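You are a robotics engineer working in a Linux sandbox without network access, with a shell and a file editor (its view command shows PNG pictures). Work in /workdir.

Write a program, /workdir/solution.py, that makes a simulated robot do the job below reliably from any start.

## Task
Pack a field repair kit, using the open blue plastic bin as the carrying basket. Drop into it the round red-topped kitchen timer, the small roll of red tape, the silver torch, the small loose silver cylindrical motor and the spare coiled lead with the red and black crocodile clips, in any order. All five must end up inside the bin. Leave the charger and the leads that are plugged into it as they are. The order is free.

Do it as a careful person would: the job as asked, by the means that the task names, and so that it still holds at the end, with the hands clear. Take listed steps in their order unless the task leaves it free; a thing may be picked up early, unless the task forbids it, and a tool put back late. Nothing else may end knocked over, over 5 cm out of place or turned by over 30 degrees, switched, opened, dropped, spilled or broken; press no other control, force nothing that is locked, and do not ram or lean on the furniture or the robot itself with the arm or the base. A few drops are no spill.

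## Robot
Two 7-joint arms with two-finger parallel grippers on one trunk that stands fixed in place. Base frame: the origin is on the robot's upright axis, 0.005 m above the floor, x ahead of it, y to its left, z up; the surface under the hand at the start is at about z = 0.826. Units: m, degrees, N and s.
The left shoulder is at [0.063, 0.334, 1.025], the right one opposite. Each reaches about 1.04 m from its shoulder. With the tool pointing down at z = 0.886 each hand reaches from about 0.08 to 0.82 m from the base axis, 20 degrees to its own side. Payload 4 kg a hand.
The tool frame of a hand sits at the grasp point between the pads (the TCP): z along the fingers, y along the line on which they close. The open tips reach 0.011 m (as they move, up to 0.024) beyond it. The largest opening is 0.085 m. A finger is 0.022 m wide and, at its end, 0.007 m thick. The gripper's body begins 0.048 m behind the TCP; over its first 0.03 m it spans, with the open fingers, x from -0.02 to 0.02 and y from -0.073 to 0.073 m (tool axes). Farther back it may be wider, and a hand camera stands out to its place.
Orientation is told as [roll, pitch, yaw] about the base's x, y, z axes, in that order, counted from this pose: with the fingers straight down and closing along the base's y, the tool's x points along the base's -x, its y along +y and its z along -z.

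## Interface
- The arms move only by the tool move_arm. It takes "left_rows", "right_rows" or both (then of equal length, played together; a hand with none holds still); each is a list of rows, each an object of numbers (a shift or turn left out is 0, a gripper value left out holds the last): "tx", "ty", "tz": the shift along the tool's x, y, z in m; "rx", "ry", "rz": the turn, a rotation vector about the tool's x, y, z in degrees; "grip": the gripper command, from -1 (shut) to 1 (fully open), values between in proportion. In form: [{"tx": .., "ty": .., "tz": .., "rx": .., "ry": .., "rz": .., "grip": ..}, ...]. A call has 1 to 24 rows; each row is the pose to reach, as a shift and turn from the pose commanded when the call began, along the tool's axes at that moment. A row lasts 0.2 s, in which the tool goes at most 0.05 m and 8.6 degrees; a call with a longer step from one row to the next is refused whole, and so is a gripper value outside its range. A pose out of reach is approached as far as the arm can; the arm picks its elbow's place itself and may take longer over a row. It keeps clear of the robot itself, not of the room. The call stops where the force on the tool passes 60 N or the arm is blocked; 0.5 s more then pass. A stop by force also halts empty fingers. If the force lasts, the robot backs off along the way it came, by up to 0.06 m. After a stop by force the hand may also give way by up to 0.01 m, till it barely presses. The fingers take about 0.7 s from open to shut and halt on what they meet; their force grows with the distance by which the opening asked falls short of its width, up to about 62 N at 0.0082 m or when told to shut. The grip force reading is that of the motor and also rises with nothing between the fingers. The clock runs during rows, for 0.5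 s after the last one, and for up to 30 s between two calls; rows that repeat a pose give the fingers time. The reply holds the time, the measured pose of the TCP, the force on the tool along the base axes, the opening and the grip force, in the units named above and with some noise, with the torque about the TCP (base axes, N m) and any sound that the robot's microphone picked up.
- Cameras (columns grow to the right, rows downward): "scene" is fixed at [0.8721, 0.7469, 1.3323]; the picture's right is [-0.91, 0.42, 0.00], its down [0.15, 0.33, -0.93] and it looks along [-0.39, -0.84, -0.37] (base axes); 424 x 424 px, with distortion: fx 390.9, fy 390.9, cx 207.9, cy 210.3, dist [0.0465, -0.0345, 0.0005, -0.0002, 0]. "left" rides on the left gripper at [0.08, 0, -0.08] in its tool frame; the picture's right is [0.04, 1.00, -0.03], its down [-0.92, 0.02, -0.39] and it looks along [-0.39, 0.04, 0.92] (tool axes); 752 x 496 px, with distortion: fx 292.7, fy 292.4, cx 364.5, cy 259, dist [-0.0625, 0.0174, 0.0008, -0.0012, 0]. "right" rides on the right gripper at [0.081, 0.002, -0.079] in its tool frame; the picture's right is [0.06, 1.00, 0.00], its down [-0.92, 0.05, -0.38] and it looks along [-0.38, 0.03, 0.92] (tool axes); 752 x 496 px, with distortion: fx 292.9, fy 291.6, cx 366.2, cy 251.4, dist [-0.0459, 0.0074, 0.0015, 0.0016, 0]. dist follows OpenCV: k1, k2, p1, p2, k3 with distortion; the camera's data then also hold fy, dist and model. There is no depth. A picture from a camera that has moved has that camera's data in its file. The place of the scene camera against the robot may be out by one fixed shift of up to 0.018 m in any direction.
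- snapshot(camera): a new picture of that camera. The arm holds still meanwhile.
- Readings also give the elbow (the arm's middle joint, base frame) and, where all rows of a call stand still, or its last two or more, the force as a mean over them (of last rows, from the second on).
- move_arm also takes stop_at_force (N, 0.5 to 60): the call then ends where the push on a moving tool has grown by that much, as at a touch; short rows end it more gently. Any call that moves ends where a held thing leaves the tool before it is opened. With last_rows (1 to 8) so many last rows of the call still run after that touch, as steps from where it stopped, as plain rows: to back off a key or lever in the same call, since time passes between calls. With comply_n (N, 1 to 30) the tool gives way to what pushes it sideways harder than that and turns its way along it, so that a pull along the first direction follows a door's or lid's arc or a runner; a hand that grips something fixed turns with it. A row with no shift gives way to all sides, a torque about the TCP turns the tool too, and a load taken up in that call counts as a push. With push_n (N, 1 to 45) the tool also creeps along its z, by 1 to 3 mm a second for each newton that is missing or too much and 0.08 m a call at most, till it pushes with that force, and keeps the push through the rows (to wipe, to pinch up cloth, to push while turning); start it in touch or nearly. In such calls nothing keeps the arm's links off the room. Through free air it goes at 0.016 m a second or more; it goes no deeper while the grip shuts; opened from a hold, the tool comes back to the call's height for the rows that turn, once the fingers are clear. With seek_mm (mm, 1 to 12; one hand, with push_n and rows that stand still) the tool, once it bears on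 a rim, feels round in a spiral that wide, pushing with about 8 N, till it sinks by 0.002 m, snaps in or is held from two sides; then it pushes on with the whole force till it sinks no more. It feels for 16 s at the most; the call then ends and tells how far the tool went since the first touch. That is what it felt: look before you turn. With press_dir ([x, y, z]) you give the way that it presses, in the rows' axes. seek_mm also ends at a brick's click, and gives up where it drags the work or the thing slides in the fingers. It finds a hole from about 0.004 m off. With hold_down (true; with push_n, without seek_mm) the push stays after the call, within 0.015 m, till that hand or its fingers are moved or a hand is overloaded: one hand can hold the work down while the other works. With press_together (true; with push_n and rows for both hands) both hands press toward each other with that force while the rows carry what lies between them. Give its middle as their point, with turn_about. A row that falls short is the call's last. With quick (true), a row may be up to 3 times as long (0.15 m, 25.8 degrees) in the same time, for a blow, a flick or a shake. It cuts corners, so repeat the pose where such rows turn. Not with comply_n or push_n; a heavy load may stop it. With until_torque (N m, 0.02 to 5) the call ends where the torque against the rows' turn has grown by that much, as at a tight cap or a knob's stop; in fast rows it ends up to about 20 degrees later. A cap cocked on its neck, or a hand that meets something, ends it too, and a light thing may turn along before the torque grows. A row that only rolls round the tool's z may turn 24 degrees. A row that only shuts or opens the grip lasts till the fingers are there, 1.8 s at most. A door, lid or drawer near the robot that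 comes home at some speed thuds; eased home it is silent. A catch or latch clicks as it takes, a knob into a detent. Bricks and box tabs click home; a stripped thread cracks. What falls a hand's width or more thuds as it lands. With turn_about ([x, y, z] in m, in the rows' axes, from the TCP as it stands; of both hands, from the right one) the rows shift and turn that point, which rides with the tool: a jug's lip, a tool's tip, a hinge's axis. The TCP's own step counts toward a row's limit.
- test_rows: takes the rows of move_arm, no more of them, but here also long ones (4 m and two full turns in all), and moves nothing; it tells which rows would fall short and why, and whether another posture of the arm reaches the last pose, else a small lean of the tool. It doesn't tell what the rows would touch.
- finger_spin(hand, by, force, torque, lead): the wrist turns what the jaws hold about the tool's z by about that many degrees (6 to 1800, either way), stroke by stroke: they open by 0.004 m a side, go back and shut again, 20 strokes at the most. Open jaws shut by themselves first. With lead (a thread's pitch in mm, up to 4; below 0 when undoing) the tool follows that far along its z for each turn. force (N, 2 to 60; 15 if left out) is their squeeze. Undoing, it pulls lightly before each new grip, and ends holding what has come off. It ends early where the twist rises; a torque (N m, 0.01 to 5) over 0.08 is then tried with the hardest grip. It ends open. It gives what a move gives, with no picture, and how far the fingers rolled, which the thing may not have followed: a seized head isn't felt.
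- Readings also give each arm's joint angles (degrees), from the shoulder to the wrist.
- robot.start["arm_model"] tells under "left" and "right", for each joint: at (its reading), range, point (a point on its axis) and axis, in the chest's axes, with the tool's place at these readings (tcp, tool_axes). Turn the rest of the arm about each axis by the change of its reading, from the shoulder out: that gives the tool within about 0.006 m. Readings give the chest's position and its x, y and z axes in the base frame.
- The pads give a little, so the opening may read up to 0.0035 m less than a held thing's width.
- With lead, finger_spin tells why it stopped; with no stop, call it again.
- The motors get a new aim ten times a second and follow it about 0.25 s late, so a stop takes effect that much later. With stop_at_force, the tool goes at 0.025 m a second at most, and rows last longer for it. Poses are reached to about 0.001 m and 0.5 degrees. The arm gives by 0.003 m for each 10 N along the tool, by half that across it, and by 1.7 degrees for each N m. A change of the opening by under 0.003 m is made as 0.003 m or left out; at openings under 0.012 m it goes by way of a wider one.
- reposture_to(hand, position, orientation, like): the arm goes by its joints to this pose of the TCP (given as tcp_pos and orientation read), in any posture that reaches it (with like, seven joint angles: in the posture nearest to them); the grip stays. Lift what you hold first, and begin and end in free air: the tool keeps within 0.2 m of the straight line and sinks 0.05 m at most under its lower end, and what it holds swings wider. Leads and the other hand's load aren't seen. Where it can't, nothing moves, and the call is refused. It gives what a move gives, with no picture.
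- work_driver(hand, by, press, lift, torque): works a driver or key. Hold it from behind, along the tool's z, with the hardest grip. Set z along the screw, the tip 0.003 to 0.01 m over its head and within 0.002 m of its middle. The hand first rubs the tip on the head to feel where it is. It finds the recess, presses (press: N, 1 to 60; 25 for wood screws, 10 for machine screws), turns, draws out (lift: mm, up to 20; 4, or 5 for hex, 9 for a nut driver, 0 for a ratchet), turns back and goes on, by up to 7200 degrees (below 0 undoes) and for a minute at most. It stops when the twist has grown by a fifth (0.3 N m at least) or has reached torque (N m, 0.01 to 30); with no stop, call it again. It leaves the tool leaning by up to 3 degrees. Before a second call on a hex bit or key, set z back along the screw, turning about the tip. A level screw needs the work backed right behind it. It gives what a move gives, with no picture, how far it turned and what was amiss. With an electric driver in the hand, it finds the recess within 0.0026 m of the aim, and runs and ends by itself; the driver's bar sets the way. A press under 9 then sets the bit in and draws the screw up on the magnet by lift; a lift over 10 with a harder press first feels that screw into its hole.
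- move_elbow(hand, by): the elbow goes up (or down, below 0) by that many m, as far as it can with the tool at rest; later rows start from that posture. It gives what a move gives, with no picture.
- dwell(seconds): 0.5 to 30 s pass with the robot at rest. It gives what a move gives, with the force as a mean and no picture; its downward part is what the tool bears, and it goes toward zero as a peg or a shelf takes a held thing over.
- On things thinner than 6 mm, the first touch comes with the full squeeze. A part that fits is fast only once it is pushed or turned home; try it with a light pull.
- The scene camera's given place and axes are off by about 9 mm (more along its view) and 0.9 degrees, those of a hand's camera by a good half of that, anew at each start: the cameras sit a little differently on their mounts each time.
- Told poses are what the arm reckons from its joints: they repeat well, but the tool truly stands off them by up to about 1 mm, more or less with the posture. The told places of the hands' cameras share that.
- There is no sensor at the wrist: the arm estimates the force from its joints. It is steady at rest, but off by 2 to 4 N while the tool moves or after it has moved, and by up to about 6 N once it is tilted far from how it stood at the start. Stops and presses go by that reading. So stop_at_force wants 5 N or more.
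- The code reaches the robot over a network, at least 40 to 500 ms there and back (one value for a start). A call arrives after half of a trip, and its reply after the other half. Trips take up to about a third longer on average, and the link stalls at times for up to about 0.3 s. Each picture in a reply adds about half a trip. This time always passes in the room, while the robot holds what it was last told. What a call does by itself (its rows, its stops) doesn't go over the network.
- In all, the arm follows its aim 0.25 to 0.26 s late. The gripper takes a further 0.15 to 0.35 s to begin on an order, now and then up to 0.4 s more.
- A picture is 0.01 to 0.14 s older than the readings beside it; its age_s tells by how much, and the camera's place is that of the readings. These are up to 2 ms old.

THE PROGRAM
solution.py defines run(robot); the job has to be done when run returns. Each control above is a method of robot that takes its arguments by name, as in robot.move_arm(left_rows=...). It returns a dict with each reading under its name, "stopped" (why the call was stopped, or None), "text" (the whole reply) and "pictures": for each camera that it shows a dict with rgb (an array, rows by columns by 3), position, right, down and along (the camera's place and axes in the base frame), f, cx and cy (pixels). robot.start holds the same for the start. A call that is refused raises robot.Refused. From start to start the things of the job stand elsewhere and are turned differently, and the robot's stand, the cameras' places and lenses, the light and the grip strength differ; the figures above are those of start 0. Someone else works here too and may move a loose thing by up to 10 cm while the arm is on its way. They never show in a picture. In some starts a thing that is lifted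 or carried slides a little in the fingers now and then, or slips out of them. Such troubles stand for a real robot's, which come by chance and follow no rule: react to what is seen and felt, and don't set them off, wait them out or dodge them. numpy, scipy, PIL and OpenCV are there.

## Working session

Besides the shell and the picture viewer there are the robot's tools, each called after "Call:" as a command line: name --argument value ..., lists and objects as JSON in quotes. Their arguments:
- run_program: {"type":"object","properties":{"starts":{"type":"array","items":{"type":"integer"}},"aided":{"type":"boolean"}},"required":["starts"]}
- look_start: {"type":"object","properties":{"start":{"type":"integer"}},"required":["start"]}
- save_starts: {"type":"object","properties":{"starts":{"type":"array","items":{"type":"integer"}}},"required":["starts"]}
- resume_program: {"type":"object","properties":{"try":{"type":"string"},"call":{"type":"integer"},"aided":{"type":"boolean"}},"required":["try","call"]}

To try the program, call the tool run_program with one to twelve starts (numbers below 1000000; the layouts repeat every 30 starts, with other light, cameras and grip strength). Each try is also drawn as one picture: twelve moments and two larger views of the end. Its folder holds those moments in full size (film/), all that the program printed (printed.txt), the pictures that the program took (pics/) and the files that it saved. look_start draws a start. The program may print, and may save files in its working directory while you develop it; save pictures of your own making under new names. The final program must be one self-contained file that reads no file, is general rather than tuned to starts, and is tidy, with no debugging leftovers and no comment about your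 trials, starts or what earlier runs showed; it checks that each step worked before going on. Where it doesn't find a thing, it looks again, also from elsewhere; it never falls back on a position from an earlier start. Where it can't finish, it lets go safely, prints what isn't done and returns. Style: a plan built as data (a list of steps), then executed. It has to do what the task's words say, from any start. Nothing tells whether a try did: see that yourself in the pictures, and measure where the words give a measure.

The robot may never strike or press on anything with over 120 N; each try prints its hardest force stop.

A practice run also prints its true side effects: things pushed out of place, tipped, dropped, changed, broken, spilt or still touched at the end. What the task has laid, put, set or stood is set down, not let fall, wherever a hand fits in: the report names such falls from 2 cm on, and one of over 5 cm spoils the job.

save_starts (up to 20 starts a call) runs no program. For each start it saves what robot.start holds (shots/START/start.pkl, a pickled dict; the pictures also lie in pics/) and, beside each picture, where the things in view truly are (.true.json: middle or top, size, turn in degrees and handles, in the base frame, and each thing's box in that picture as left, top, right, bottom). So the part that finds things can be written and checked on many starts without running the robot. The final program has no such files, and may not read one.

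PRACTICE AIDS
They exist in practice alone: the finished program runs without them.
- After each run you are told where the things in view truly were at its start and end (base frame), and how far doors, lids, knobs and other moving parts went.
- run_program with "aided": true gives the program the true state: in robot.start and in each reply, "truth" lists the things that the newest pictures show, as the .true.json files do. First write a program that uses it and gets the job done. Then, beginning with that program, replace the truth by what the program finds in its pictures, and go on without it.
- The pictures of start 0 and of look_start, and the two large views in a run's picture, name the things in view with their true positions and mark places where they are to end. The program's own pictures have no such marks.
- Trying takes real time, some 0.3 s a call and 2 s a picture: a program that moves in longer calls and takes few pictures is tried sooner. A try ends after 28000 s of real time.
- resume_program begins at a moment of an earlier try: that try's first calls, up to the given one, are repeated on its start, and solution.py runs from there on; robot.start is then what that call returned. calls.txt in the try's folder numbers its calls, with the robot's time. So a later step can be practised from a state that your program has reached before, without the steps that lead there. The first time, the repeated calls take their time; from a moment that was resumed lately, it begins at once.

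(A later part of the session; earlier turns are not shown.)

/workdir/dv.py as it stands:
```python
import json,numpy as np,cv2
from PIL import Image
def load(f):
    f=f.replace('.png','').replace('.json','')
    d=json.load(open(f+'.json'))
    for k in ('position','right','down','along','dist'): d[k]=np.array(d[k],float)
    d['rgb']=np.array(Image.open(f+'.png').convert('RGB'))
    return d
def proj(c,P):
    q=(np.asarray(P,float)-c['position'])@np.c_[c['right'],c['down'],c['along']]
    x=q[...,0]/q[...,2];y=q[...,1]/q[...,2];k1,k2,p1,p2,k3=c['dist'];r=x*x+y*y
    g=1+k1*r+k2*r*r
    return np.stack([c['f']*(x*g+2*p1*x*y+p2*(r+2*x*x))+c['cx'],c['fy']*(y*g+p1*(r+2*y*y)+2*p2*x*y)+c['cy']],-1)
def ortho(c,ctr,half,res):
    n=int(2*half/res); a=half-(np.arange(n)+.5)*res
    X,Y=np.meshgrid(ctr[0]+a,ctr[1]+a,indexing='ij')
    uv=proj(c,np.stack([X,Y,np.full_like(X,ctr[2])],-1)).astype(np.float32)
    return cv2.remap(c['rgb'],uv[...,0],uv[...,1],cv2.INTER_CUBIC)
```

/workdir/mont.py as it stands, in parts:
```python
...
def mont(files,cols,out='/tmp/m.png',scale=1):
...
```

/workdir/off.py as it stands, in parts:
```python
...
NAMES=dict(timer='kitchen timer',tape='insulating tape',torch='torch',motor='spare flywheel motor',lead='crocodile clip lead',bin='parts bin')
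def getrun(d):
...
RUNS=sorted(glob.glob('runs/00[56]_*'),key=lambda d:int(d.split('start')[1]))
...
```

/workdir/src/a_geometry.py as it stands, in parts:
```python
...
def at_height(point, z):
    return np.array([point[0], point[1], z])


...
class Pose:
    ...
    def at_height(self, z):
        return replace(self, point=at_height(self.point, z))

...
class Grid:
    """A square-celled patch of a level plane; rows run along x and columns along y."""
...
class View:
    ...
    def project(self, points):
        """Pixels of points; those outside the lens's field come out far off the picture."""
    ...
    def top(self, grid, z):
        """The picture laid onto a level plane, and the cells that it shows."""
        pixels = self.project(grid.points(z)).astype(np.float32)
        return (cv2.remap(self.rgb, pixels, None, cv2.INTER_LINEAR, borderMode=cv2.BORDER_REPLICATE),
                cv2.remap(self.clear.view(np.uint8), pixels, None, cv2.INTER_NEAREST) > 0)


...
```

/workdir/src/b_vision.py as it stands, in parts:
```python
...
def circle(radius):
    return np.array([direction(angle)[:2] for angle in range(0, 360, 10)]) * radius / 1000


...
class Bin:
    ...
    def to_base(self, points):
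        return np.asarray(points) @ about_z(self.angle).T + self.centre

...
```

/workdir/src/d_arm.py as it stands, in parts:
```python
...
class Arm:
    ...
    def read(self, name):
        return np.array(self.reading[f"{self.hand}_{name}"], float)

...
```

```bash
cd /workdir && cat src/d_arm.py src/x_log.py src/x_collect.py off.py t6.py t7.py mont.py
```

```text
# ---------------------------------------------------------------- arms

class Setback(Exception):
    """A step did not work as planned."""


class Arm:
    """One arm: its readings, its reach and its moves."""

    def __init__(self, robot, hand):
        self.robot, self.hand = robot, hand
        self.side = 1 if hand == "left" else -1
        self.reading = robot.start
        self.mount = np.zeros(6)
        self.load = None            # outline of the held thing, in the tool frame
        model = robot.start["arm_model"][hand]
        joints = np.array([model["point"][1], model["point"][3], model["point"][5], model["tcp"]])
        self.upper, self.fore, self.palm = np.linalg.norm(np.diff(joints, axis=0), axis=1)
        self.shoulder = at_height(model["point"][0], joints[0, 2]) + robot.start["chest position"]

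    def read(self, name):
        return np.array(self.reading[f"{self.hand}_{name}"], float)

    @property
    def pose(self):
        axes = Rotation.from_euler("xyz", self.read("orientation"), degrees=True).as_matrix() @ TOOL_DOWN
        return Pose.of(self.read("tcp_pos"), axes)

    @property
    def opening(self):
        return float(np.clip(self.read("opening"), 0, FULL_OPENING))

    def outward(self, point):
        return bearing(point - self.shoulder)

    def unwound(self, pose):
        """The pose's heading within the one turn that the wrist has."""
        outward = self.outward(pose.point)
        return outward + wrap(pose.heading - outward)

    def posture(self, pose):
        """Joint angles for a pose with the elbow up; None where a joint would be near its end."""
        axes = pose.axes
        wrist = pose.point - self.palm * axes[:, 2] - self.shoulder
        span = np.linalg.norm(wrist)
        if not 0.27 < span < self.upper + self.fore - 0.012:
            return None
        elbow = np.arccos((span ** 2 - self.upper ** 2 - self.fore ** 2) / (2 * self.upper * self.fore))
        lift = np.arccos(wrist[2] / span) - np.arcsin(self.fore * np.sin(elbow) / span)
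        turn = np.arctan2(wrist[1], wrist[0])
        local = Rotation.from_euler("ZY", [turn, lift + elbow]).as_matrix().T @ axes
        sign = 1 if local[0, 2] > 0 else -1
        twist, bend = np.arctan2(sign * local[1, 2], sign * local[0, 2]), sign * np.arccos(min(local[2, 2], 1))
        roll = np.arctan2(-sign * local[2, 1], sign * local[2, 0])
        angles = np.degrees([-self.side * turn, lift, 0, elbow, self.side * twist, bend, self.side * roll])
        return angles if abs(angles[5]) < 113 and abs(wrap(pose.heading - self.outward(pose.point))) < 150 else None

    def reaches(self, *poses):
        return all(self.posture(pose) is not None for pose in poses)

    def line(self, start, end, step=0.03):
        """Evenly spaced poses after `start`, up to `end`."""
        a, b = (np.r_[p.point, self.unwound(p), p.tilt, p.lean] for p in (start, end))
        count = int(np.ceil(max(np.linalg.norm((b - a)[:3]) / step, np.abs(b - a)[3:].sum() / 7.5, 1)))
        return [Pose(p[:3], *p[3:]) for p in np.linspace(a, b, count + 1)[1:]]

    def follow(self, waypoints, step=0.03, **options):
        """Moves through the waypoints. Gives the reason if the move was stopped, else None."""
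        poses = [p for a, b in zip([self.pose] + waypoints, waypoints) for p in self.line(a, b, step)]
        poses += poses[-1:] * 2
        for first in range(0, len(poses), 24):
            here, part = self.pose, poses[first:first + 24]
            rows = []
            for pose in part:
                turn = Rotation.from_matrix(here.axes.T @ pose.axes).as_rotvec(degrees=True)
                values = np.r_[(pose.point - here.point) @ here.axes, turn].tolist()
                rows.append(dict(zip(("tx", "ty", "tz", "rx", "ry", "rz"), values)))
            self.reading = self.robot.move_arm(**{f"{self.hand}_rows": rows}, **options)
            if self.reading["stopped"]:
                return self.reading["stopped"]
            if np.linalg.norm(self.pose.point - part[-1].point) > 0.012:
                return "the arm fell short"
        return None

    def set_opening(self, opening):
        row = {"grip": float(np.clip(2 * opening / FULL_OPENING - 1, -1, 1))}
        self.reading = self.robot.move_arm(**{f"{self.hand}_rows": [row] * 3})

    def reposture(self, pose):
        angles = Rotation.from_matrix(pose.axes @ TOOL_DOWN).as_euler("xyz", degrees=True)
        self.reading = self.robot.reposture_to(hand=self.hand, position=pose.point.tolist(),
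                                               orientation=angles.tolist(), like=self.posture(pose).tolist())

    def look(self):
        picture = self.robot.snapshot(camera=self.hand)["pictures"][self.hand]
        bodies = [points for name, points in hand_parts(self.opening) if name != "camera"]
        if self.load is not None:
            bodies.append(self.load)
        return View(picture, self.mount, [self.pose.carry(body) for body in bodies])


def viewing_pose(target, distance, heading, slant, lean=0.0):
    """The tool pose that shows `target` above the fingers, seen `slant` off the vertical."""
    pose = Pose(np.zeros(3), heading, CAMERA_LEAN - 10 + slant, lean)
    sight = Pose(np.zeros(3), heading, slant, lean).axes[:, 2]
    return pose.moved(target - distance * sight - pose.axes @ [0.08, 0.0, -0.078])



import pickle as _pk, time as _time
_LOG=[];_TAG=['']
_look=Arm.look
def _look2(self):
    rep={}
    snap=self.robot.snapshot
    class P:
        def snapshot(_, **k):
            rep.update(snap(**k)); return rep
    r=self.robot; self.robot=P()
    try: v=_look(self)
    finally: self.robot=r
    _LOG.append(dict(hand=self.hand,tag=_TAG[0],pos=v.told_place,point=self.pose.point,axes=self.pose.axes,opening=self.opening,load=self.load,mount=self.mount,truth=rep.get('truth'),t=self.reading['t']))
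    v.n=len(_LOG)-1
    _pk.dump(_LOG,open('views.pkl','wb'))
    return v
Arm.look=_look2
SURVEY = [(0.33, 0.30, 0.0, 0, 20), (0.50, 0.26, 0.0, 0, 20), (0.62, 0.30, -0.02, 0, 20), (0.62, 0.22, -0.04, 28, 15), (0.62, 0.16, -0.06, 55, 8),
          (0.70, 0.12, -0.06, -10, 42), (0.66, 0.08, -0.05, -32, 25), (0.62, 0.08, -0.06, -60, 10), (0.56, 0.08, -0.06, -88, 5), (0.36, 0.04, 0.0, -20, 20)]
def run(robot):
    arms=[Arm(robot,h) for h in('left','right')]
    H=np.mean([a.pose.point[2] for a in arms])
    home={a.hand:Pose(np.array([.36,a.side*.56,H]),a.side*20,15) for a in arms}
    for a in arms: a.reposture(home[a.hand])
    T={t['name']:t for t in robot.start['truth']}
    for a in arms:
        V=[];_TAG[0]='survey'
        for x,y,dz,h,t in SURVEY:
            p=Pose(np.array([x,a.side*y,H+dz]),a.side*h,t)
            r=a.follow([p],step=.04)
            if r or a.posture(p) is None: print(r,p,a.posture(p),a.read('joint angles'))
            V.append(a.look()); T.update({t['name']:t for t in _LOG[-1]['truth']})
        z0=rough_bench_height(V[:3],H-np.arange(.2,.5,.004))
        z,mis=calibrate(V,[a.mount],z0)
        print(a.hand,round(z0,3),round(z,4),T['kitchen timer']['foot_top_z'][0],round(mis*1000,2),np.round(a.mount[:3]*1000,1),np.round(np.degrees(a.mount[3:]),2))
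        a.follow([home[a.hand]],step=.04)
    for a,names in((arms[0],('torch','kitchen timer','spare flywheel motor')),(arms[1],('parts bin','insulating tape','spare flywheel motor','crocodile clip lead'))):
        for n in names:
            _TAG[0]=n
            c=np.array(T[n]['centre']);c[2]=z
            near=apart(c,T['parts bin']['centre'])<.25
            for sl in (0,22):
                for add in range(0,40,4):
                    p=viewing_pose(c+UP*(.1 if n=='parts bin' else 0),.3 if near else .23,a.outward(c),add,sl*(.5 if n=='parts bin' else 1)*np.sign(np.cross(direction(a.outward(c)),T['parts bin']['centre']-c)[2]))
                    if a.reaches(p,p.moved(.02*UP)):break
                else: print('no view',n);continue
                up=lambda q: Pose(at_height(a.shoulder+(q.point-a.shoulder)*min(1,.62/apart(q.point,a.shoulder)),max(z+.2,q.point[2])),q.heading,q.tilt)
                r=a.follow([p] if sl else [up(a.pose),up(p),p],step=.04)
                if r:print(n,r)
                a.look(); T.update({t['name']:t for t in _LOG[-1]['truth']})
        a.follow([up(a.pose),home[a.hand]],step=.04)
import glob,json,pickle,time,sys,os
exec(''.join(open(f).read() for f in sorted(glob.glob('src/[a-w]_*.py'))))
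from dv import load
from mont import mont
np.set_printoptions(precision=4,suppress=True,linewidth=200)
NAMES=dict(timer='kitchen timer',tape='insulating tape',torch='torch',motor='spare flywheel motor',lead='crocodile clip lead',bin='parts bin')
def getrun(d):
    L=pickle.load(open(d+'/views.pkl','rb'))
    files=sorted((f for f in glob.glob(d+'/pics/*.png') if '/000_' not in f and 'scene' not in f),key=lambda f:int(os.path.basename(f).split('_')[0]))
    V=[];T={}
    for f,l in zip(files,L):
        b=[p for n,p in hand_parts(l['opening']) if n!='camera']+([l['load']] if l['load'] is not None else [])
        v=View(load(f),l['mount'],[p@l['axes'].T+l['point'] for p in b]);assert np.allclose(v.told_place,l['pos'],atol=2e-4),(f,v.told_place,l['pos'])
        v.tag=l['tag'];v.hand=l['hand'];v.file=f;v.log=l
        v.seen={t['name']:t for t in l['truth'] or []}
        T={**T,**v.seen};v.T=T
        V.append(v)
    return V,T
RUNS=sorted(glob.glob('runs/00[56]_*'),key=lambda d:int(d.split('start')[1]))
REF=dict(lead=.08,torch=.178,motor=.036,tape=.061,timer=.064)
OFF=dict(lead=138.5,torch=0,motor=0)
def err(k,th,t):
    c=np.array(t['centre'])
    if k=='motor': c=c+direction(t['yaw'])*.0045*t['size'][0]/REF[k]
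    return '%4.1f/%3d/%+3d%%/%.2f'%(apart(th.centre,c)*1000,wrap(th.angle-t['yaw']-OFF[k]) if k in OFF else 0,100*(th.scale*REF[k]/t['size'][0]-1),th.fit)
def berr(b,t):
    if b is None: return 'None'
    return 'd%.1f a%.1f L%+.1f W%+.1f H%+.1f'%(apart(b.centre,t['centre'])*1000,wrap(b.angle-t['yaw']-90,180),(b.length-t['size'][1])*1000,(b.width-t['size'][0])*1000,(b.rim_z-t['foot_top_z'][1])*1000)
import time;t0=time.time()
exec(open('off.py').read())
print('import',time.time()-t0)
for d in RUNS:
    V,T=getrun(d);z=T['kitchen timer']['foot_top_z'][0]
    S=[v for v in V if v.tag=='survey'];t0=time.time()
    sc=Scene(z);sc.bin=rough_bin(S,sc)
    B=[v for v in V if v.tag=='parts bin']
    b2=rough_bin(B,sc)
    print(d[-7:],'rough',berr(sc.bin,S[-1].T['parts bin']),'| fit',berr(fit_bin(sc.bin,S,False),S[-1].T['parts bin']),'| close',berr(b2 and fit_bin(b2,B,False),B[-1].T['parts bin']))
    sc.bin=fit_bin(sc.bin,S,False) or sc.bin
    sc.mat_corners=find_mat(S,sc)
    for k in SHAPES:
        f=sightings(k,S,sc);t=T[NAMES[k]]
        s='   %5s '%k+err(k,f[0],t)+' 2nd %.2f'%max([0]+[g.fit for g in f if apart(g.centre,f[0].centre)>.03])
        for v in [v for v in V if v.tag==NAMES[k]][:2]:
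            g=sightings(k,[v],sc,np.array(t['centre']),count=2)
            s+=' | '+(err(k,g[0],t) if g else '-')
        print(s)
print(time.time()-t0)
exec(open('off.py').read())
o=[];o2=[]
for d in RUNS[::3]+RUNS[-1:]:
    V,T=getrun(d);z=T['kitchen timer']['foot_top_z'][0]
    S=[v for v in V if v.tag=='survey']
    sc=Scene(z);sc.bin=rough_bin(S,sc);sc.mat_corners=find_mat(S,sc)
    g=Grid(*BENCH,.002);m=mosaic(S,g,z+.015,sc)
    im=(m['red'][...,None]*[255,0,0]+m['grey'][...,None]*[255,255,255]+m['mat'][...,None]*[0,130,100]+m['wood'][...,None]*[170,130,40]+m['dark'][...,None]*[120,0,120]+m['blue'][...,None]*[0,0,255]).clip(0,255).astype(np.uint8)
    for k in ('motor','lead','torch','timer'):
        for f in sightings(k,S,sc,count=5):
            if f.fit>f.shape.least_fit-.1:
                p=np.round(g.index(f.place(f.shape.outline))[:,::-1]).astype(np.int32)
                cv2.polylines(im,[p],True,(255,255,0),1);cv2.putText(im,'%s%d'%(k[:2],f.fit*100),tuple(p.max(0).tolist()),0,.45,(255,255,0),1)
    if len(o)<4:o.append(im)
    o2+=[v.rgb for v in V if v.tag=='parts bin']
mont(o,2);mont(o2[:8],4,'/tmp/m1.png',.45)
import sys
from PIL import Image, ImageDraw
def mont(files,cols,out='/tmp/m.png',scale=1):
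    ims=[Image.open(f).convert('RGB') if isinstance(f,str) else Image.fromarray(f) for f in files]
    w=int(max(i.width for i in ims)*scale);h=int(max(i.height for i in ims)*scale)
    im=Image.new('RGB',(w*cols,h*((len(ims)+cols-1)//cols)))
    for k,i in enumerate(ims):
        i=i.resize((int(i.width*scale),int(i.height*scale)),Image.LANCZOS)
        if isinstance(files[k],str): ImageDraw.Draw(i).text((3,3),files[k][-32:],fill=(255,255,0))
        im.paste(i,(w*(k%cols),h*(k//cols)))
    im.save(out)
if __name__=='__main__':
    mont(sys.argv[3:],int(sys.argv[1]),scale=float(sys.argv[2]))
```

```bash
cd /workdir && python mont.py 2 1 start0/pics/000_left.png start0/pics/000_right.png start0/pics/000_scene.png && python - <<'E'
import json
d=json.load(open('shots/0/pics/000_scene.true.json')) if False else None
import glob
print(glob.glob('shots/0/pics/*'))
import pickle
L=pickle.load(open('runs/006_start1/views.pkl','rb'))
T={}
for l in L:
    for t in l['truth']: T[t['name']]=t
for n,t in T.items(): print(n,{k:v for k,v in t.items() if k not in('name','box','boxes')})
E
```

```text
['shots/0/pics/000_scene.png', 'shots/0/pics/000_left.json', 'shots/0/pics/000_left.png', 'shots/0/pics/000_scene.json', 'shots/0/pics/000_scene.true.json', 'shots/0/pics/000_right.true.json', 'shots/0/pics/000_right.png', 'shots/0/pics/000_left.true.json', 'shots/0/pics/000_right.json']
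crocodile clip lead {'centre': [0.738, -0.076, 0.786], 'size': [0.074, 0.071, 0.015], 'yaw': -87.0, 'tilt': 0, 'foot_top_z': [0.778, 0.794]}
parts bin {'centre': [0.372, -0.092, 0.834], 'size': [0.144, 0.216, 0.115], 'yaw': 173.0, 'tilt': 0, 'foot_top_z': [0.777, 0.892], 'handles': [[0.385, 0.013, 0.836]]}
torch {'centre': [0.36, 0.239, 0.8], 'size': [0.172, 0.046, 0.046], 'yaw': -50.0, 'tilt': 0, 'foot_top_z': [0.777, 0.822], 'handles': [[0.344, 0.257, 0.795]]}
kitchen timer {'centre': [0.549, -0.007, 0.796], 'size': [0.06, 0.06, 0.033], 'yaw': 14.0, 'tilt': 0, 'foot_top_z': [0.78, 0.813]}
insulating tape {'centre': [0.564, -0.414, 0.789], 'size': [0.058, 0.058, 0.018], 'yaw': 161.0, 'tilt': 0, 'foot_top_z': [0.78, 0.797]}
spare flywheel motor {'centre': [0.593, -0.121, 0.787], 'size': [0.035, 0.021, 0.016], 'yaw': -175.0, 'tilt': 0, 'foot_top_z': [0.78, 0.795]}
marker pen {'centre': [0.509, 0.337, 0.788], 'size': [0.13, 0.02, 0.017], 'yaw': -75.0, 'tilt': 0, 'foot_top_z': [0.78, 0.797]}
rev button {'centre': [0.583, -0.579, 0.806], 'moves': 'slides', 'axis': [0.0, 0.0, -1.0], 'now': -0.0, 'shut_open': [0.0, 0.001]}
right flywheel {'centre': [0.63, -0.562, 0.823], 'moves': 'turns', 'axis': [0.0, 0.0, -1.0], 'pivot': [0.63, -0.562, 0.823], 'now': 0.0, 'shut_open': [0.0, 360.0]}
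left flywheel {'centre': [0.628, -0.523, 0.823], 'moves': 'turns', 'axis': [0.0, 0.0, 1.0], 'pivot': [0.628, -0.523, 0.823], 'now': 0.0, 'shut_open': [0.0, 360.0]}
cell button {'centre': [0.613, 0.337, 0.796], 'moves': 'slides', 'axis': [0.0, 0.0, -1.0], 'now': -0.0, 'shut_open': [0.0, 0.001]}
yellow pack main plug {'centre': [0.593, 0.165, 0.784], 'size': [0.015, 0.008, 0.02], 'yaw': 74.0, 'tilt': 91, 'foot_top_z': [0.78, 0.788]}
cell checker {'centre': [0.624, 0.352, 0.787], 'size': [0.077, 0.054, 0.015], 'yaw': -81.0, 'tilt': 0, 'foot_top_z': [0.78, 0.795]}
yellow pack balance plug {'centre': [0.646, 0.173, 0.782], 'size': [0.012, 0.005, 0.007], 'yaw': 7.0, 'tilt': 92, 'foot_top_z': [0.78, 0.785]}
yellow pack black wire {'centre': [0.644, 0.141, 0.785], 'corners': [[0.674, 0.113, 0.79], [0.601, 0.159, 0.783], [0.601, 0.159, 0.783], [0.674, 0.109, 0.79]], 'top_z': 0.79}
yellow pack red wire {'centre': [0.646, 0.144, 0.785], 'corners': [[0.678, 0.109, 0.79], [0.603, 0.165, 0.783], [0.603, 0.165, 0.783], [0.678, 0.109, 0.79]], 'top_z': 0.79}
yellow pack black balance wire {'centre': [0.654, 0.135, 0.781], 'corners': [[0.673, 0.108, 0.783], [0.643, 0.169, 0.782], [0.643, 0.169, 0.782], [0.673, 0.108, 0.783]], 'top_z': 0.783}
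yellow pack yellow balance wire {'centre': [0.656, 0.136, 0.781], 'corners': [[0.674, 0.109, 0.783], [0.646, 0.169, 0.782], [0.646, 0.169, 0.782], [0.674, 0.109, 0.783]], 'top_z': 0.783}
steel parts dish {'centre': [0.721, 0.342, 0.793], 'size': [0.094, 0.091, 0.026], 'yaw': -87.0, 'tilt': 0, 'foot_top_z': [0.78, 0.806]}
yellow pack red balance wire {'centre': [0.659, 0.137, 0.781], 'corners': [[0.677, 0.109, 0.783], [0.65, 0.17, 0.782], [0.65, 0.17, 0.782], [0.677, 0.109, 0.783]], 'top_z': 0.783}
yellow pack white balance wire {'centre': [0.657, 0.136, 0.781], 'corners': [[0.676, 0.109, 0.783], [0.648, 0.17, 0.782], [0.648, 0.17, 0.782], [0.676, 0.109, 0.783]], 'top_z': 0.783}
charge current dial {'centre': [0.644, 0.009, 0.81], 'handles': [[0.644, 0.009, 0.811]], 'moves': 'turns', 'axis': [0.0, 0.0, -1.0], 'pivot': [0.644, 0.009, 0.807], 'now': 50.0, 'shut_open': [0.0, 250.0]}
yellow battery pack {'centre': [0.692, 0.078, 0.789], 'size': [0.069, 0.033, 0.018], 'yaw': -77.0, 'tilt': 0, 'foot_top_z': [0.78, 0.798]}
power adapter {'centre': [0.767, 0.148, 0.795], 'size': [0.058, 0.137, 0.03], 'yaw': -31.0, 'tilt': 0, 'foot_top_z': [0.78, 0.809]}
adapter cord {'centre': [0.742, 0.077, 0.786], 'corners': [[0.754, 0.062, 0.782], [0.732, 0.09, 0.792], [0.731, 0.087, 0.791], [0.754, 0.062, 0.782]], 'top_z': 0.792}
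timer dial {'centre': [0.549, -0.007, 0.826], 'moves': 'turns', 'axis': [0.0, 0.0, -1.0], 'pivot': [0.549, -0.007, 0.817], 'now': 0.0, 'shut_open': [0.0, 355.0]}
balance charger {'centre': [0.662, 0.009, 0.793], 'size': [0.057, 0.098, 0.027], 'yaw': -90.0, 'tilt': 0, 'foot_top_z': [0.78, 0.807]}
barrel plug {'centre': [0.722, 0.02, 0.792], 'size': [0.01, 0.01, 0.038], 'yaw': 90.0, 'tilt': 90, 'foot_top_z': [0.787, 0.797]}
charger start button {'centre': [0.627, 0.009, 0.807], 'moves': 'slides', 'axis': [0.0, 0.0, -1.0], 'now': -0.0, 'shut_open': [0.0, 0.001]}
dart magazine {'centre': [0.634, -0.279, 0.79], 'size': [0.085, 0.108, 0.021], 'yaw': -93.0, 'tilt': 0, 'foot_top_z': [0.78, 0.8]}
upper feed lip {'centre': [0.695, -0.282, 0.798], 'moves': 'turns', 'axis': [-0.04, -1.0, 0.0], 'pivot': [0.688, -0.281, 0.799], 'now': -0.0, 'shut_open': [0.0, 10.0]}
magazine follower {'centre': [0.681, -0.281, 0.79], 'moves': 'slides', 'axis': [-1.0, 0.04, 0.0], 'now': -0.0, 'shut_open': [0.0, 0.063]}
lower feed lip {'centre': [0.695, -0.282, 0.781], 'moves': 'turns', 'axis': [0.04, 1.0, 0.0], 'pivot': [0.688, -0.281, 0.781], 'now': -0.0, 'shut_open': [0.0, 10.0]}
charge lead connector {'centre': [0.659, -0.108, 0.784], 'size': [0.015, 0.008, 0.028], 'yaw': -87.0, 'tilt': 91, 'foot_top_z': [0.78, 0.788]}
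torn foam dart {'centre': [0.699, -0.372, 0.785], 'corners': [[0.719, -0.353, 0.785], [0.711, -0.347, 0.785], [0.679, -0.391, 0.785], [0.688, -0.397, 0.785]], 'top_z': 0.79}
red charge wire {'centre': [0.691, -0.076, 0.785], 'corners': [[0.709, -0.05, 0.785], [0.702, -0.045, 0.784], [0.673, -0.111, 0.784], [0.677, -0.11, 0.784]], 'top_z': 0.792}
charger box lid {'centre': [0.85, -0.282, 0.818], 'handles': [[0.785, -0.298, 0.818]], 'moves': 'turns', 'axis': [-0.24, 0.97, 0.0], 'pivot': [0.919, -0.265, 0.818], 'now': -0.0, 'shut_open': [0.0, 170.0]}
blue charger box {'centre': [0.852, -0.281, 0.799], 'size': [0.102, 0.138, 0.038], 'yaw': -76.0, 'tilt': 0, 'foot_top_z': [0.78, 0.818]}
black charge wire {'centre': [0.699, -0.072, 0.782], 'corners': [[0.73, -0.055, 0.781], [0.721, -0.042, 0.781], [0.673, -0.104, 0.784], [0.673, -0.104, 0.784]], 'top_z': 0.792}
black banana plug {'centre': [0.677, -0.029, 0.792], 'size': [0.007, 0.007, 0.046], 'yaw': 0.0, 'tilt': 90, 'foot_top_z': [0.788, 0.796]}
red banana plug {'centre': [0.69, -0.029, 0.792], 'size': [0.007, 0.007, 0.046], 'yaw': 0.0, 'tilt': 90, 'foot_top_z': [0.788, 0.796]}
red crocodile clip {'centre': [0.755, -0.061, 0.789], 'moves': 'turns', 'axis': [0.68, -0.73, 0.0], 'pivot': [0.755, -0.061, 0.787], 'now': -0.0, 'shut_open': [0.0, 16.0]}
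black crocodile clip {'centre': [0.758, -0.068, 0.786], 'moves': 'turns', 'axis': [0.64, -0.77, 0.0], 'pivot': [0.76, -0.067, 0.785], 'now': -0.0, 'shut_open': [0.0, 16.0]}
tiny screw {'centre': [0.63, -0.146, 0.782], 'size': [0.004, 0.006, 0.004], 'yaw': 38.0, 'tilt': 0, 'foot_top_z': [0.78, 0.784]}
```

View /tmp/m.png

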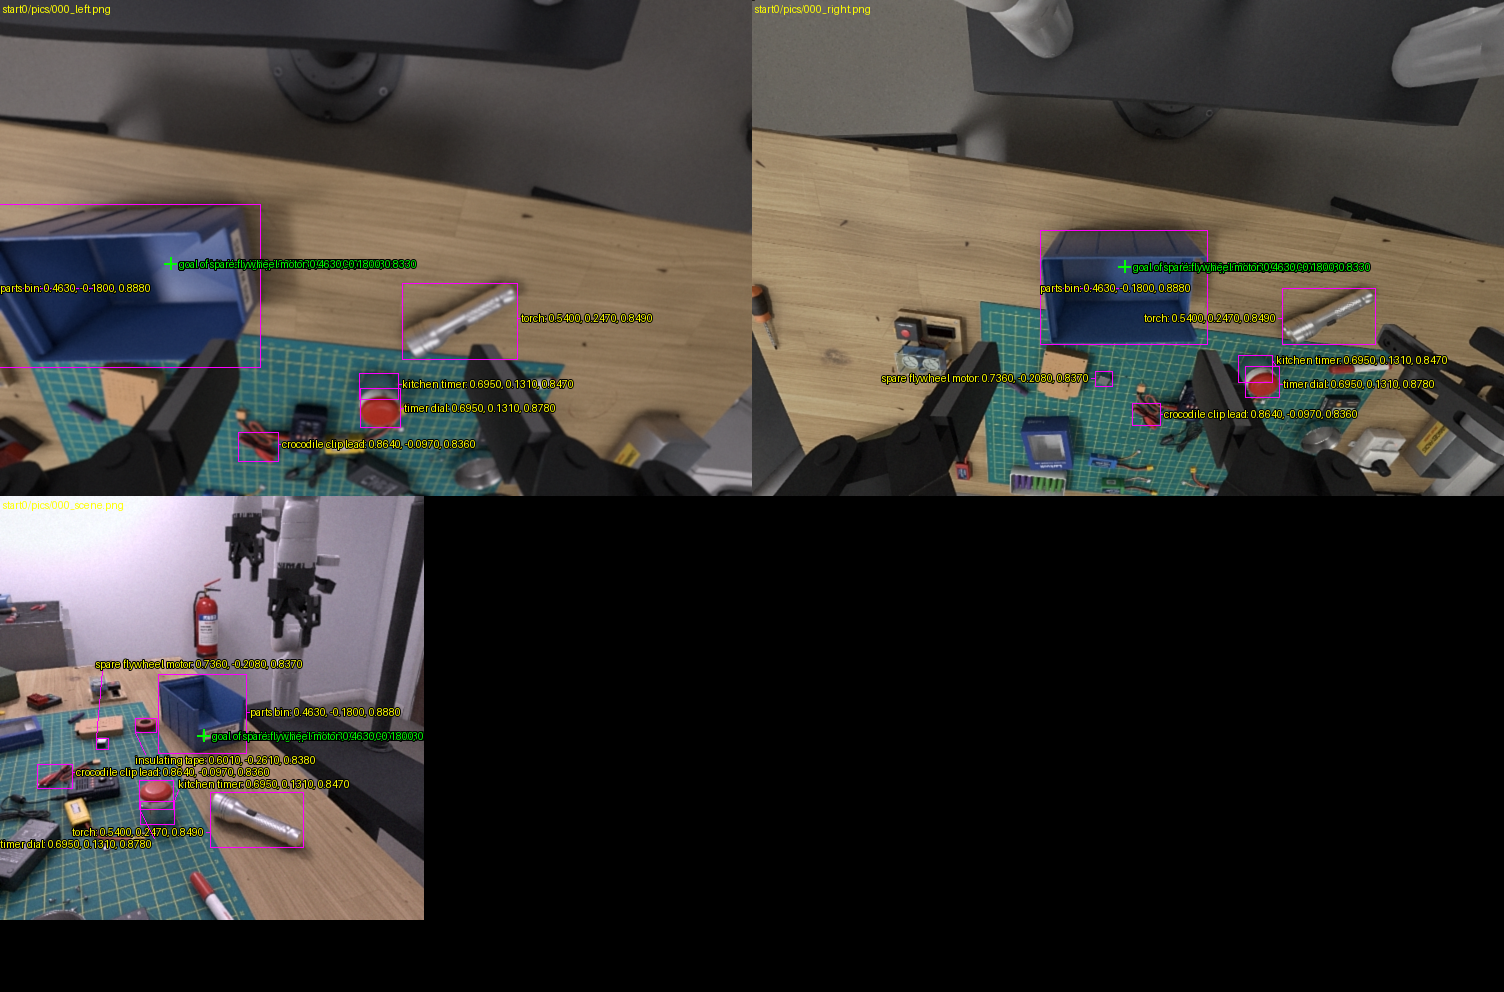

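```bash
cd /workdir && cat > t8.py <<'E'
exec(open('off.py').read())
o=[]
for d in RUNS:
    V,T=getrun(d);z=T['kitchen timer']['foot_top_z'][0]
    v=[v for v in V if v.tag==NAMES['lead']][0]
    g=Grid(np.array(T[NAMES['lead']]['centre']),(.085,.085),.0004)
    im=v.top(g,z+.01)[0][::-1,::-1].copy()
    cv2.putText(im,d[-7:],(4,14),0,.5,(255,255,0))
    o.append(im)
mont(o,4)
E
python t8.py
```

```text
(no output)
```

View /tmp/m.png

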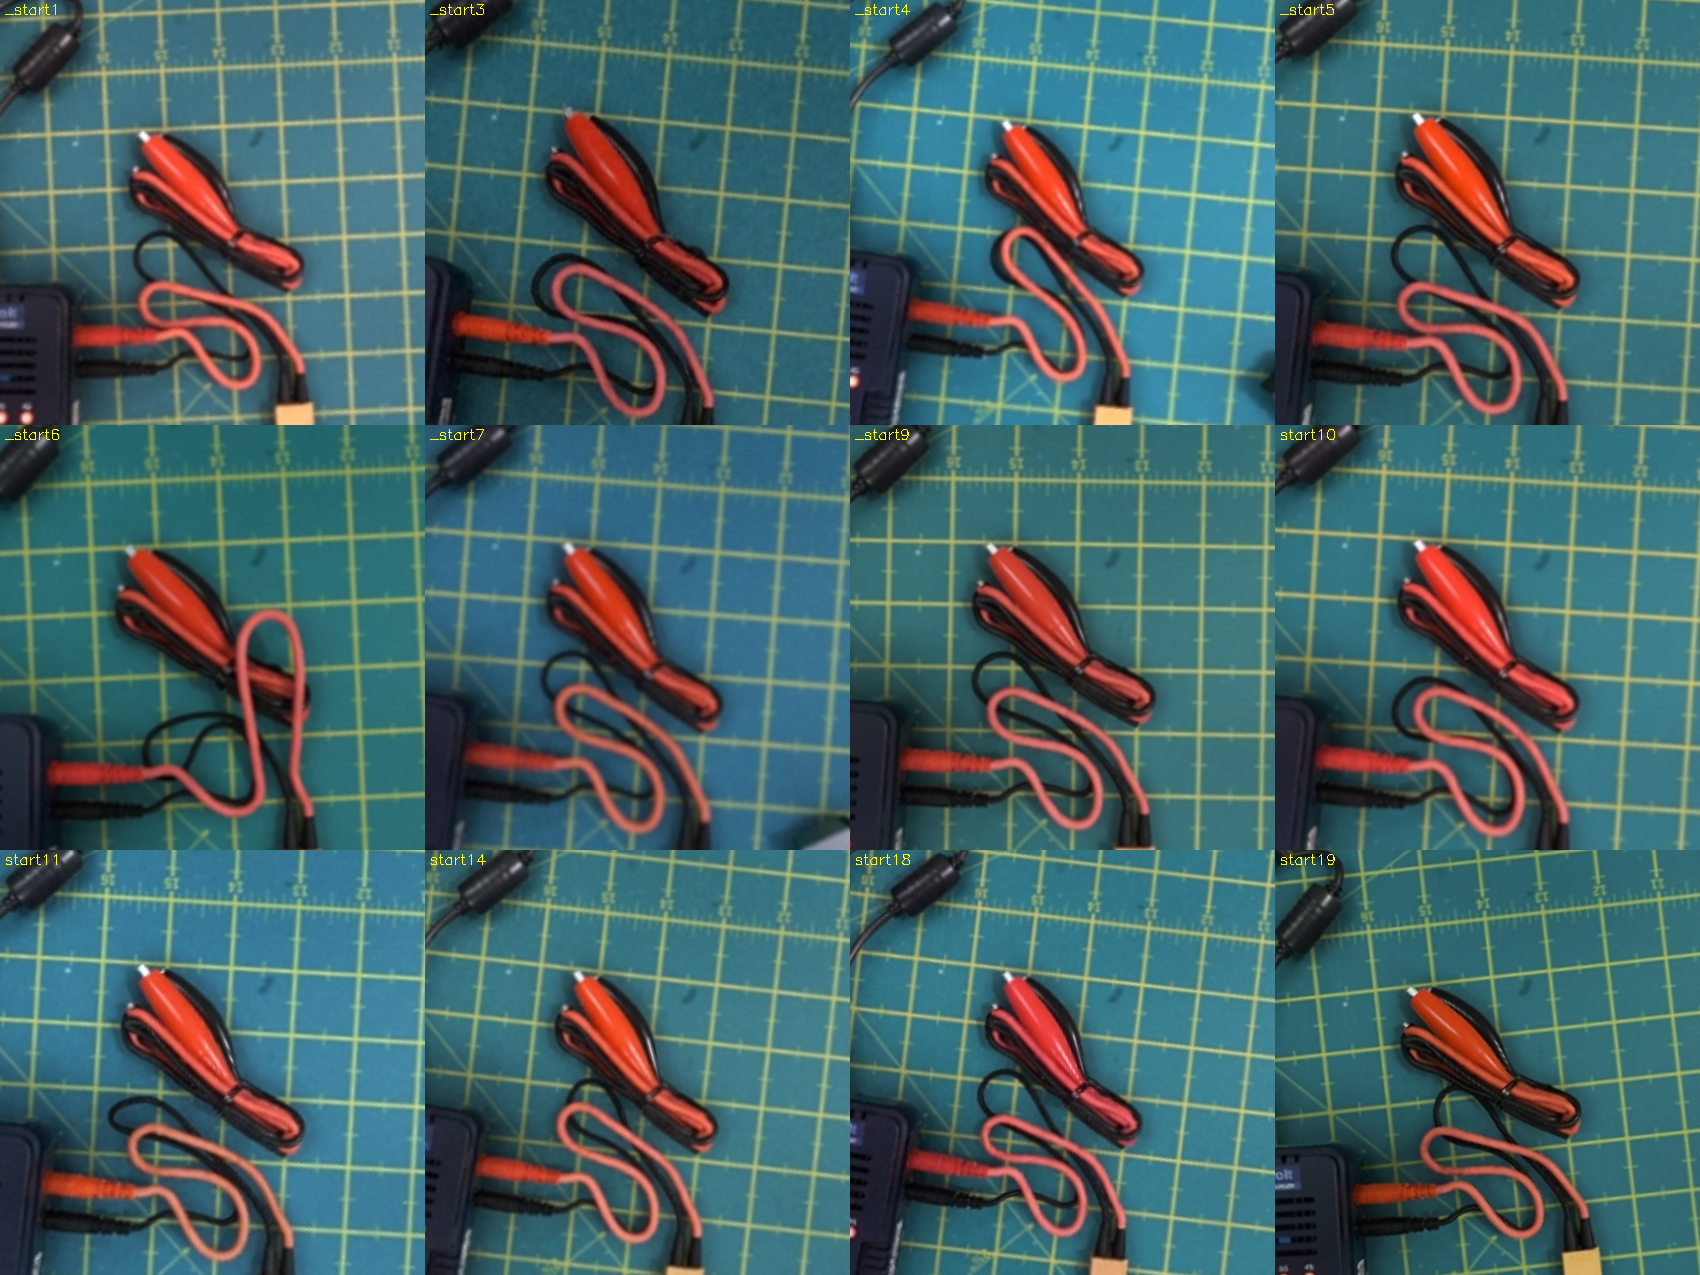

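```bash
cd /workdir && cat > t8.py <<'E'
exec(open('off.py').read())
o=[]
for d in RUNS[:12:2]:
    V,T=getrun(d);z=T['kitchen timer']['foot_top_z'][0]
    v=[v for v in V if v.tag==NAMES['bin']][0]
    t=v.T['parts bin'];b=Bin(at_height(t['centre'],t['foot_top_z'][0]),t['yaw']-90,t['size'][1],t['size'][0],t['size'][2])
    im=v.rgb.copy()
    for p in v.project(b.rim().reshape(-1,3))[::3]: cv2.circle(im,tuple(np.round(p).astype(int).tolist()),1,(255,255,0),-1)
    for p in v.project(b.to_base([[b.length/2-.002,y*b.width/2,.55*b.height] for y in np.linspace(-.8,.8,6)])): cv2.circle(im,tuple(np.round(p).astype(int).tolist()),1,(255,0,0),-1)
    c=v.project(b.centre+[0,0,.1]).astype(int)
    o.append(np.pad(im,((200,200),(200,200),(0,0)))[c[1]+40:c[1]+360,c[0]+40:c[0]+360])
mont(o,3,scale=1.7)
E
python t8.py
```

```text
(no output)
```

View /tmp/m.png

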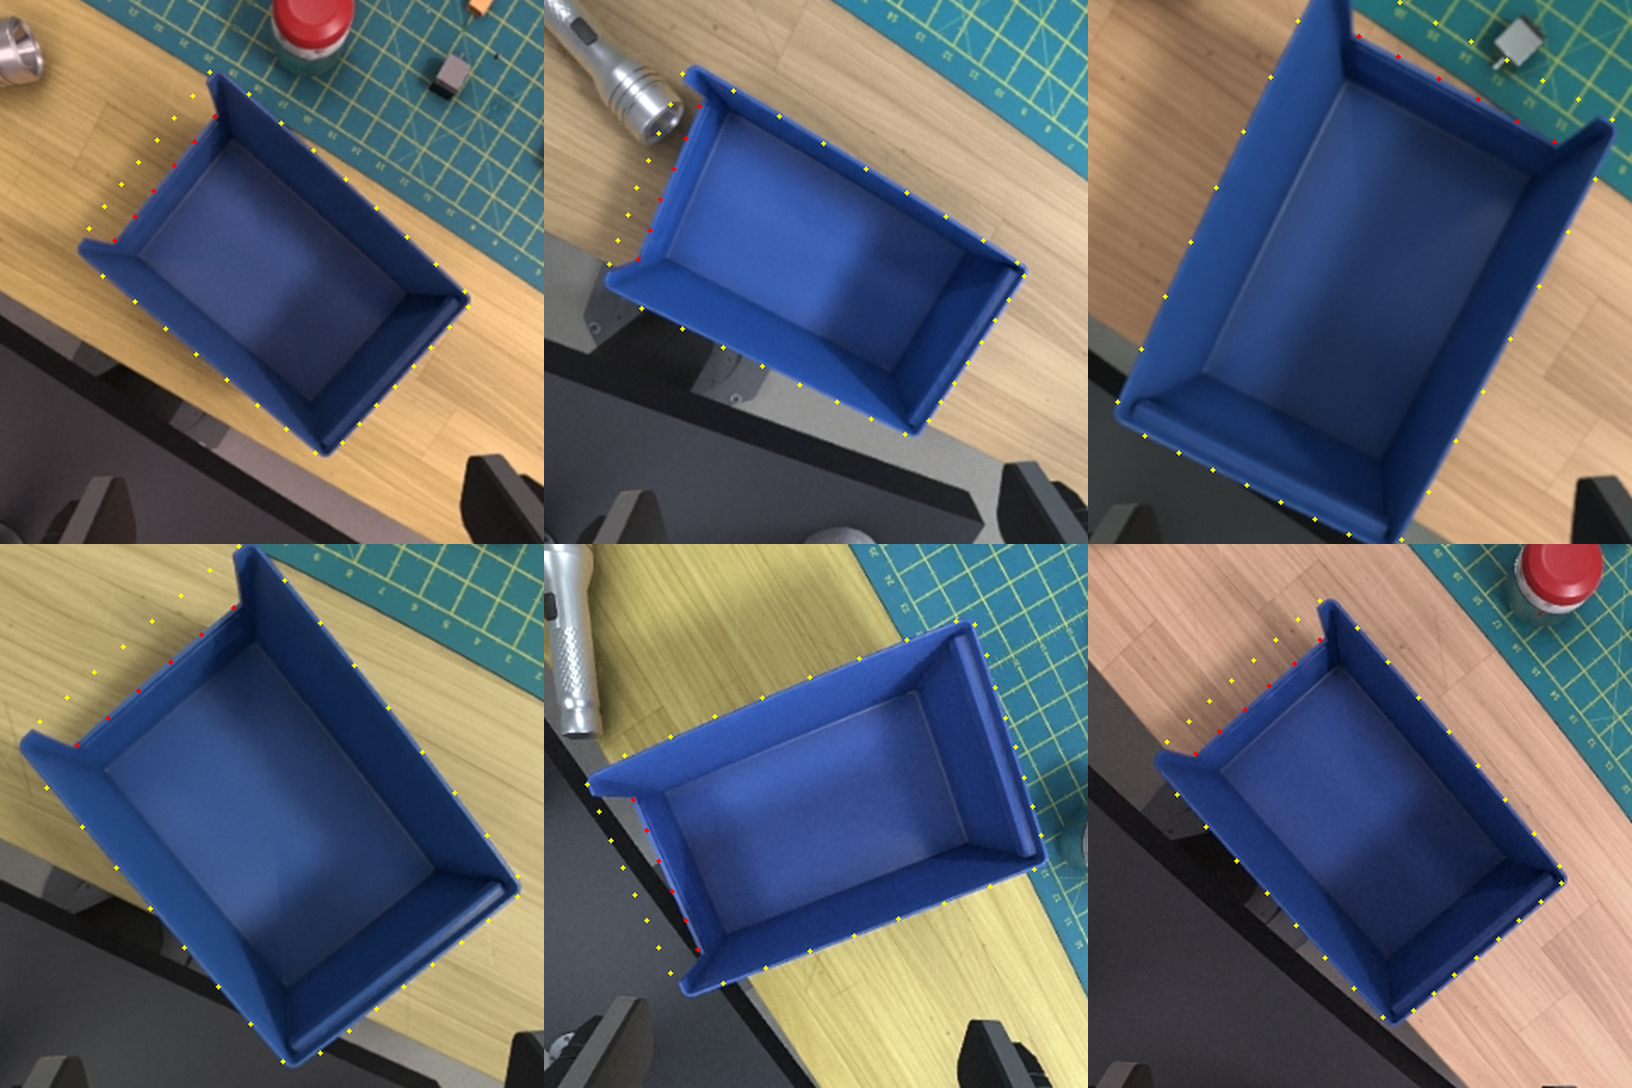

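```bash
cd /workdir && python - <<'E'
import json,glob,numpy as np
for s in range(20):
    T={}
    for f in glob.glob(f'shots/{s}/pics/*.true.json'):
        d=json.load(open(f))
        for t in (d if isinstance(d,list) else d['things']): T[t['name']]=t
    b=T['parts bin']['size'];g=lambda n:T[n]['size'] if n in T else None
    print(s,b,round(b[1]/b[0],3),round(b[2]/b[0],3),g('torch'),g('kitchen timer'),g('insulating tape'),g('spare flywheel motor'),round(b[1]-g('torch')[0],3), round(T['timer dial']['centre'][2]-T['kitchen timer']['foot_top_z'][0],3) if 'timer dial' in T else '')
E
```

```text
0 [0.155, 0.239, 0.126] 1.542 0.813 [0.178, 0.047, 0.047] [0.064, 0.064, 0.036] [0.061, 0.061, 0.019] [0.036, 0.022, 0.016] 0.061 0.049
1 [0.144, 0.216, 0.115] 1.5 0.799 [0.172, 0.046, 0.046] [0.06, 0.06, 0.033] [0.058, 0.058, 0.018] [0.035, 0.021, 0.016] 0.044 0.046
2 [0.146, 0.249, 0.124] 1.705 0.849 [0.173, 0.046, 0.046] [0.064, 0.064, 0.036] [0.064, 0.064, 0.02] [0.033, 0.02, 0.015] 0.076 0.049
3 [0.164, 0.236, 0.139] 1.439 0.848 [0.172, 0.046, 0.046] [0.067, 0.067, 0.037] [0.068, 0.068, 0.021] [0.034, 0.02, 0.015] 0.064 
4 [0.134, 0.226, 0.111] 1.687 0.828 [0.155, 0.041, 0.041] [0.058, 0.058, 0.032] [0.058, 0.058, 0.018] [0.032, 0.019, 0.014] 0.071 0.045
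5 [0.157, 0.26, 0.128] 1.656 0.815 [0.186, 0.05, 0.05] [0.067, 0.067, 0.037] [0.068, 0.068, 0.021] [0.035, 0.021, 0.016] 0.074 0.051
6 [0.16, 0.243, 0.132] 1.519 0.825 [0.19, 0.051, 0.05] [0.066, 0.066, 0.037] [0.071, 0.071, 0.022] [0.038, 0.022, 0.017] 0.053 0.051
7 [0.159, 0.245, 0.132] 1.541 0.83 [0.167, 0.045, 0.044] [0.064, 0.064, 0.036] [0.064, 0.064, 0.02] [0.033, 0.019, 0.015] 0.078 0.049
8 [0.135, 0.227, 0.112] 1.681 0.83 [0.155, 0.041, 0.041] [0.059, 0.059, 0.033] [0.055, 0.055, 0.017] [0.031, 0.019, 0.014] 0.072 0.045
9 [0.159, 0.228, 0.125] 1.434 0.786 [0.183, 0.049, 0.049] [0.064, 0.064, 0.036] [0.063, 0.063, 0.019] [0.032, 0.019, 0.014] 0.045 0.05
10 [0.162, 0.254, 0.135] 1.568 0.833 [0.173, 0.046, 0.046] [0.065, 0.065, 0.036] [0.065, 0.065, 0.02] [0.034, 0.02, 0.015] 0.081 0.05
11 [0.159, 0.256, 0.132] 1.61 0.83 [0.191, 0.051, 0.051] [0.066, 0.066, 0.037] [0.061, 0.061, 0.019] [0.038, 0.023, 0.017] 0.065 0.05
12 [0.149, 0.244, 0.133] 1.638 0.893 [0.163, 0.043, 0.043] [0.065, 0.065, 0.036] [0.064, 0.064, 0.02] [0.037, 0.022, 0.017] 0.081 0.05
13 [0.136, 0.22, 0.122] 1.618 0.897 [0.16, 0.043, 0.042] [0.059, 0.059, 0.033] [0.056, 0.056, 0.017] [0.031, 0.019, 0.014] 0.06 0.045
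14 [0.148, 0.212, 0.125] 1.432 0.845 [0.157, 0.042, 0.042] [0.06, 0.06, 0.033] [0.064, 0.064, 0.02] [0.033, 0.02, 0.015] 0.055 0.046
15 [0.166, 0.24, 0.129] 1.446 0.777 [0.167, 0.044, 0.044] [0.067, 0.067, 0.037] [0.064, 0.064, 0.02] [0.038, 0.023, 0.017] 0.073 0.051
16 [0.139, 0.222, 0.121] 1.597 0.871 [0.162, 0.043, 0.043] [0.059, 0.059, 0.033] [0.058, 0.058, 0.018] [0.034, 0.02, 0.015] 0.06 0.046
17 [0.148, 0.225, 0.124] 1.52 0.838 [0.164, 0.044, 0.044] [0.06, 0.06, 0.033] [0.061, 0.061, 0.019] [0.031, 0.018, 0.014] 0.061 0.046
18 [0.139, 0.213, 0.112] 1.532 0.806 [0.152, 0.04, 0.04] [0.058, 0.058, 0.032] [0.061, 0.061, 0.019] [0.033, 0.02, 0.015] 0.061 0.045
19 [0.149, 0.233, 0.113] 1.564 0.758 [0.172, 0.046, 0.046] [0.06, 0.06, 0.033] [0.062, 0.062, 0.019] [0.031, 0.019, 0.014] 0.061 0.046
```

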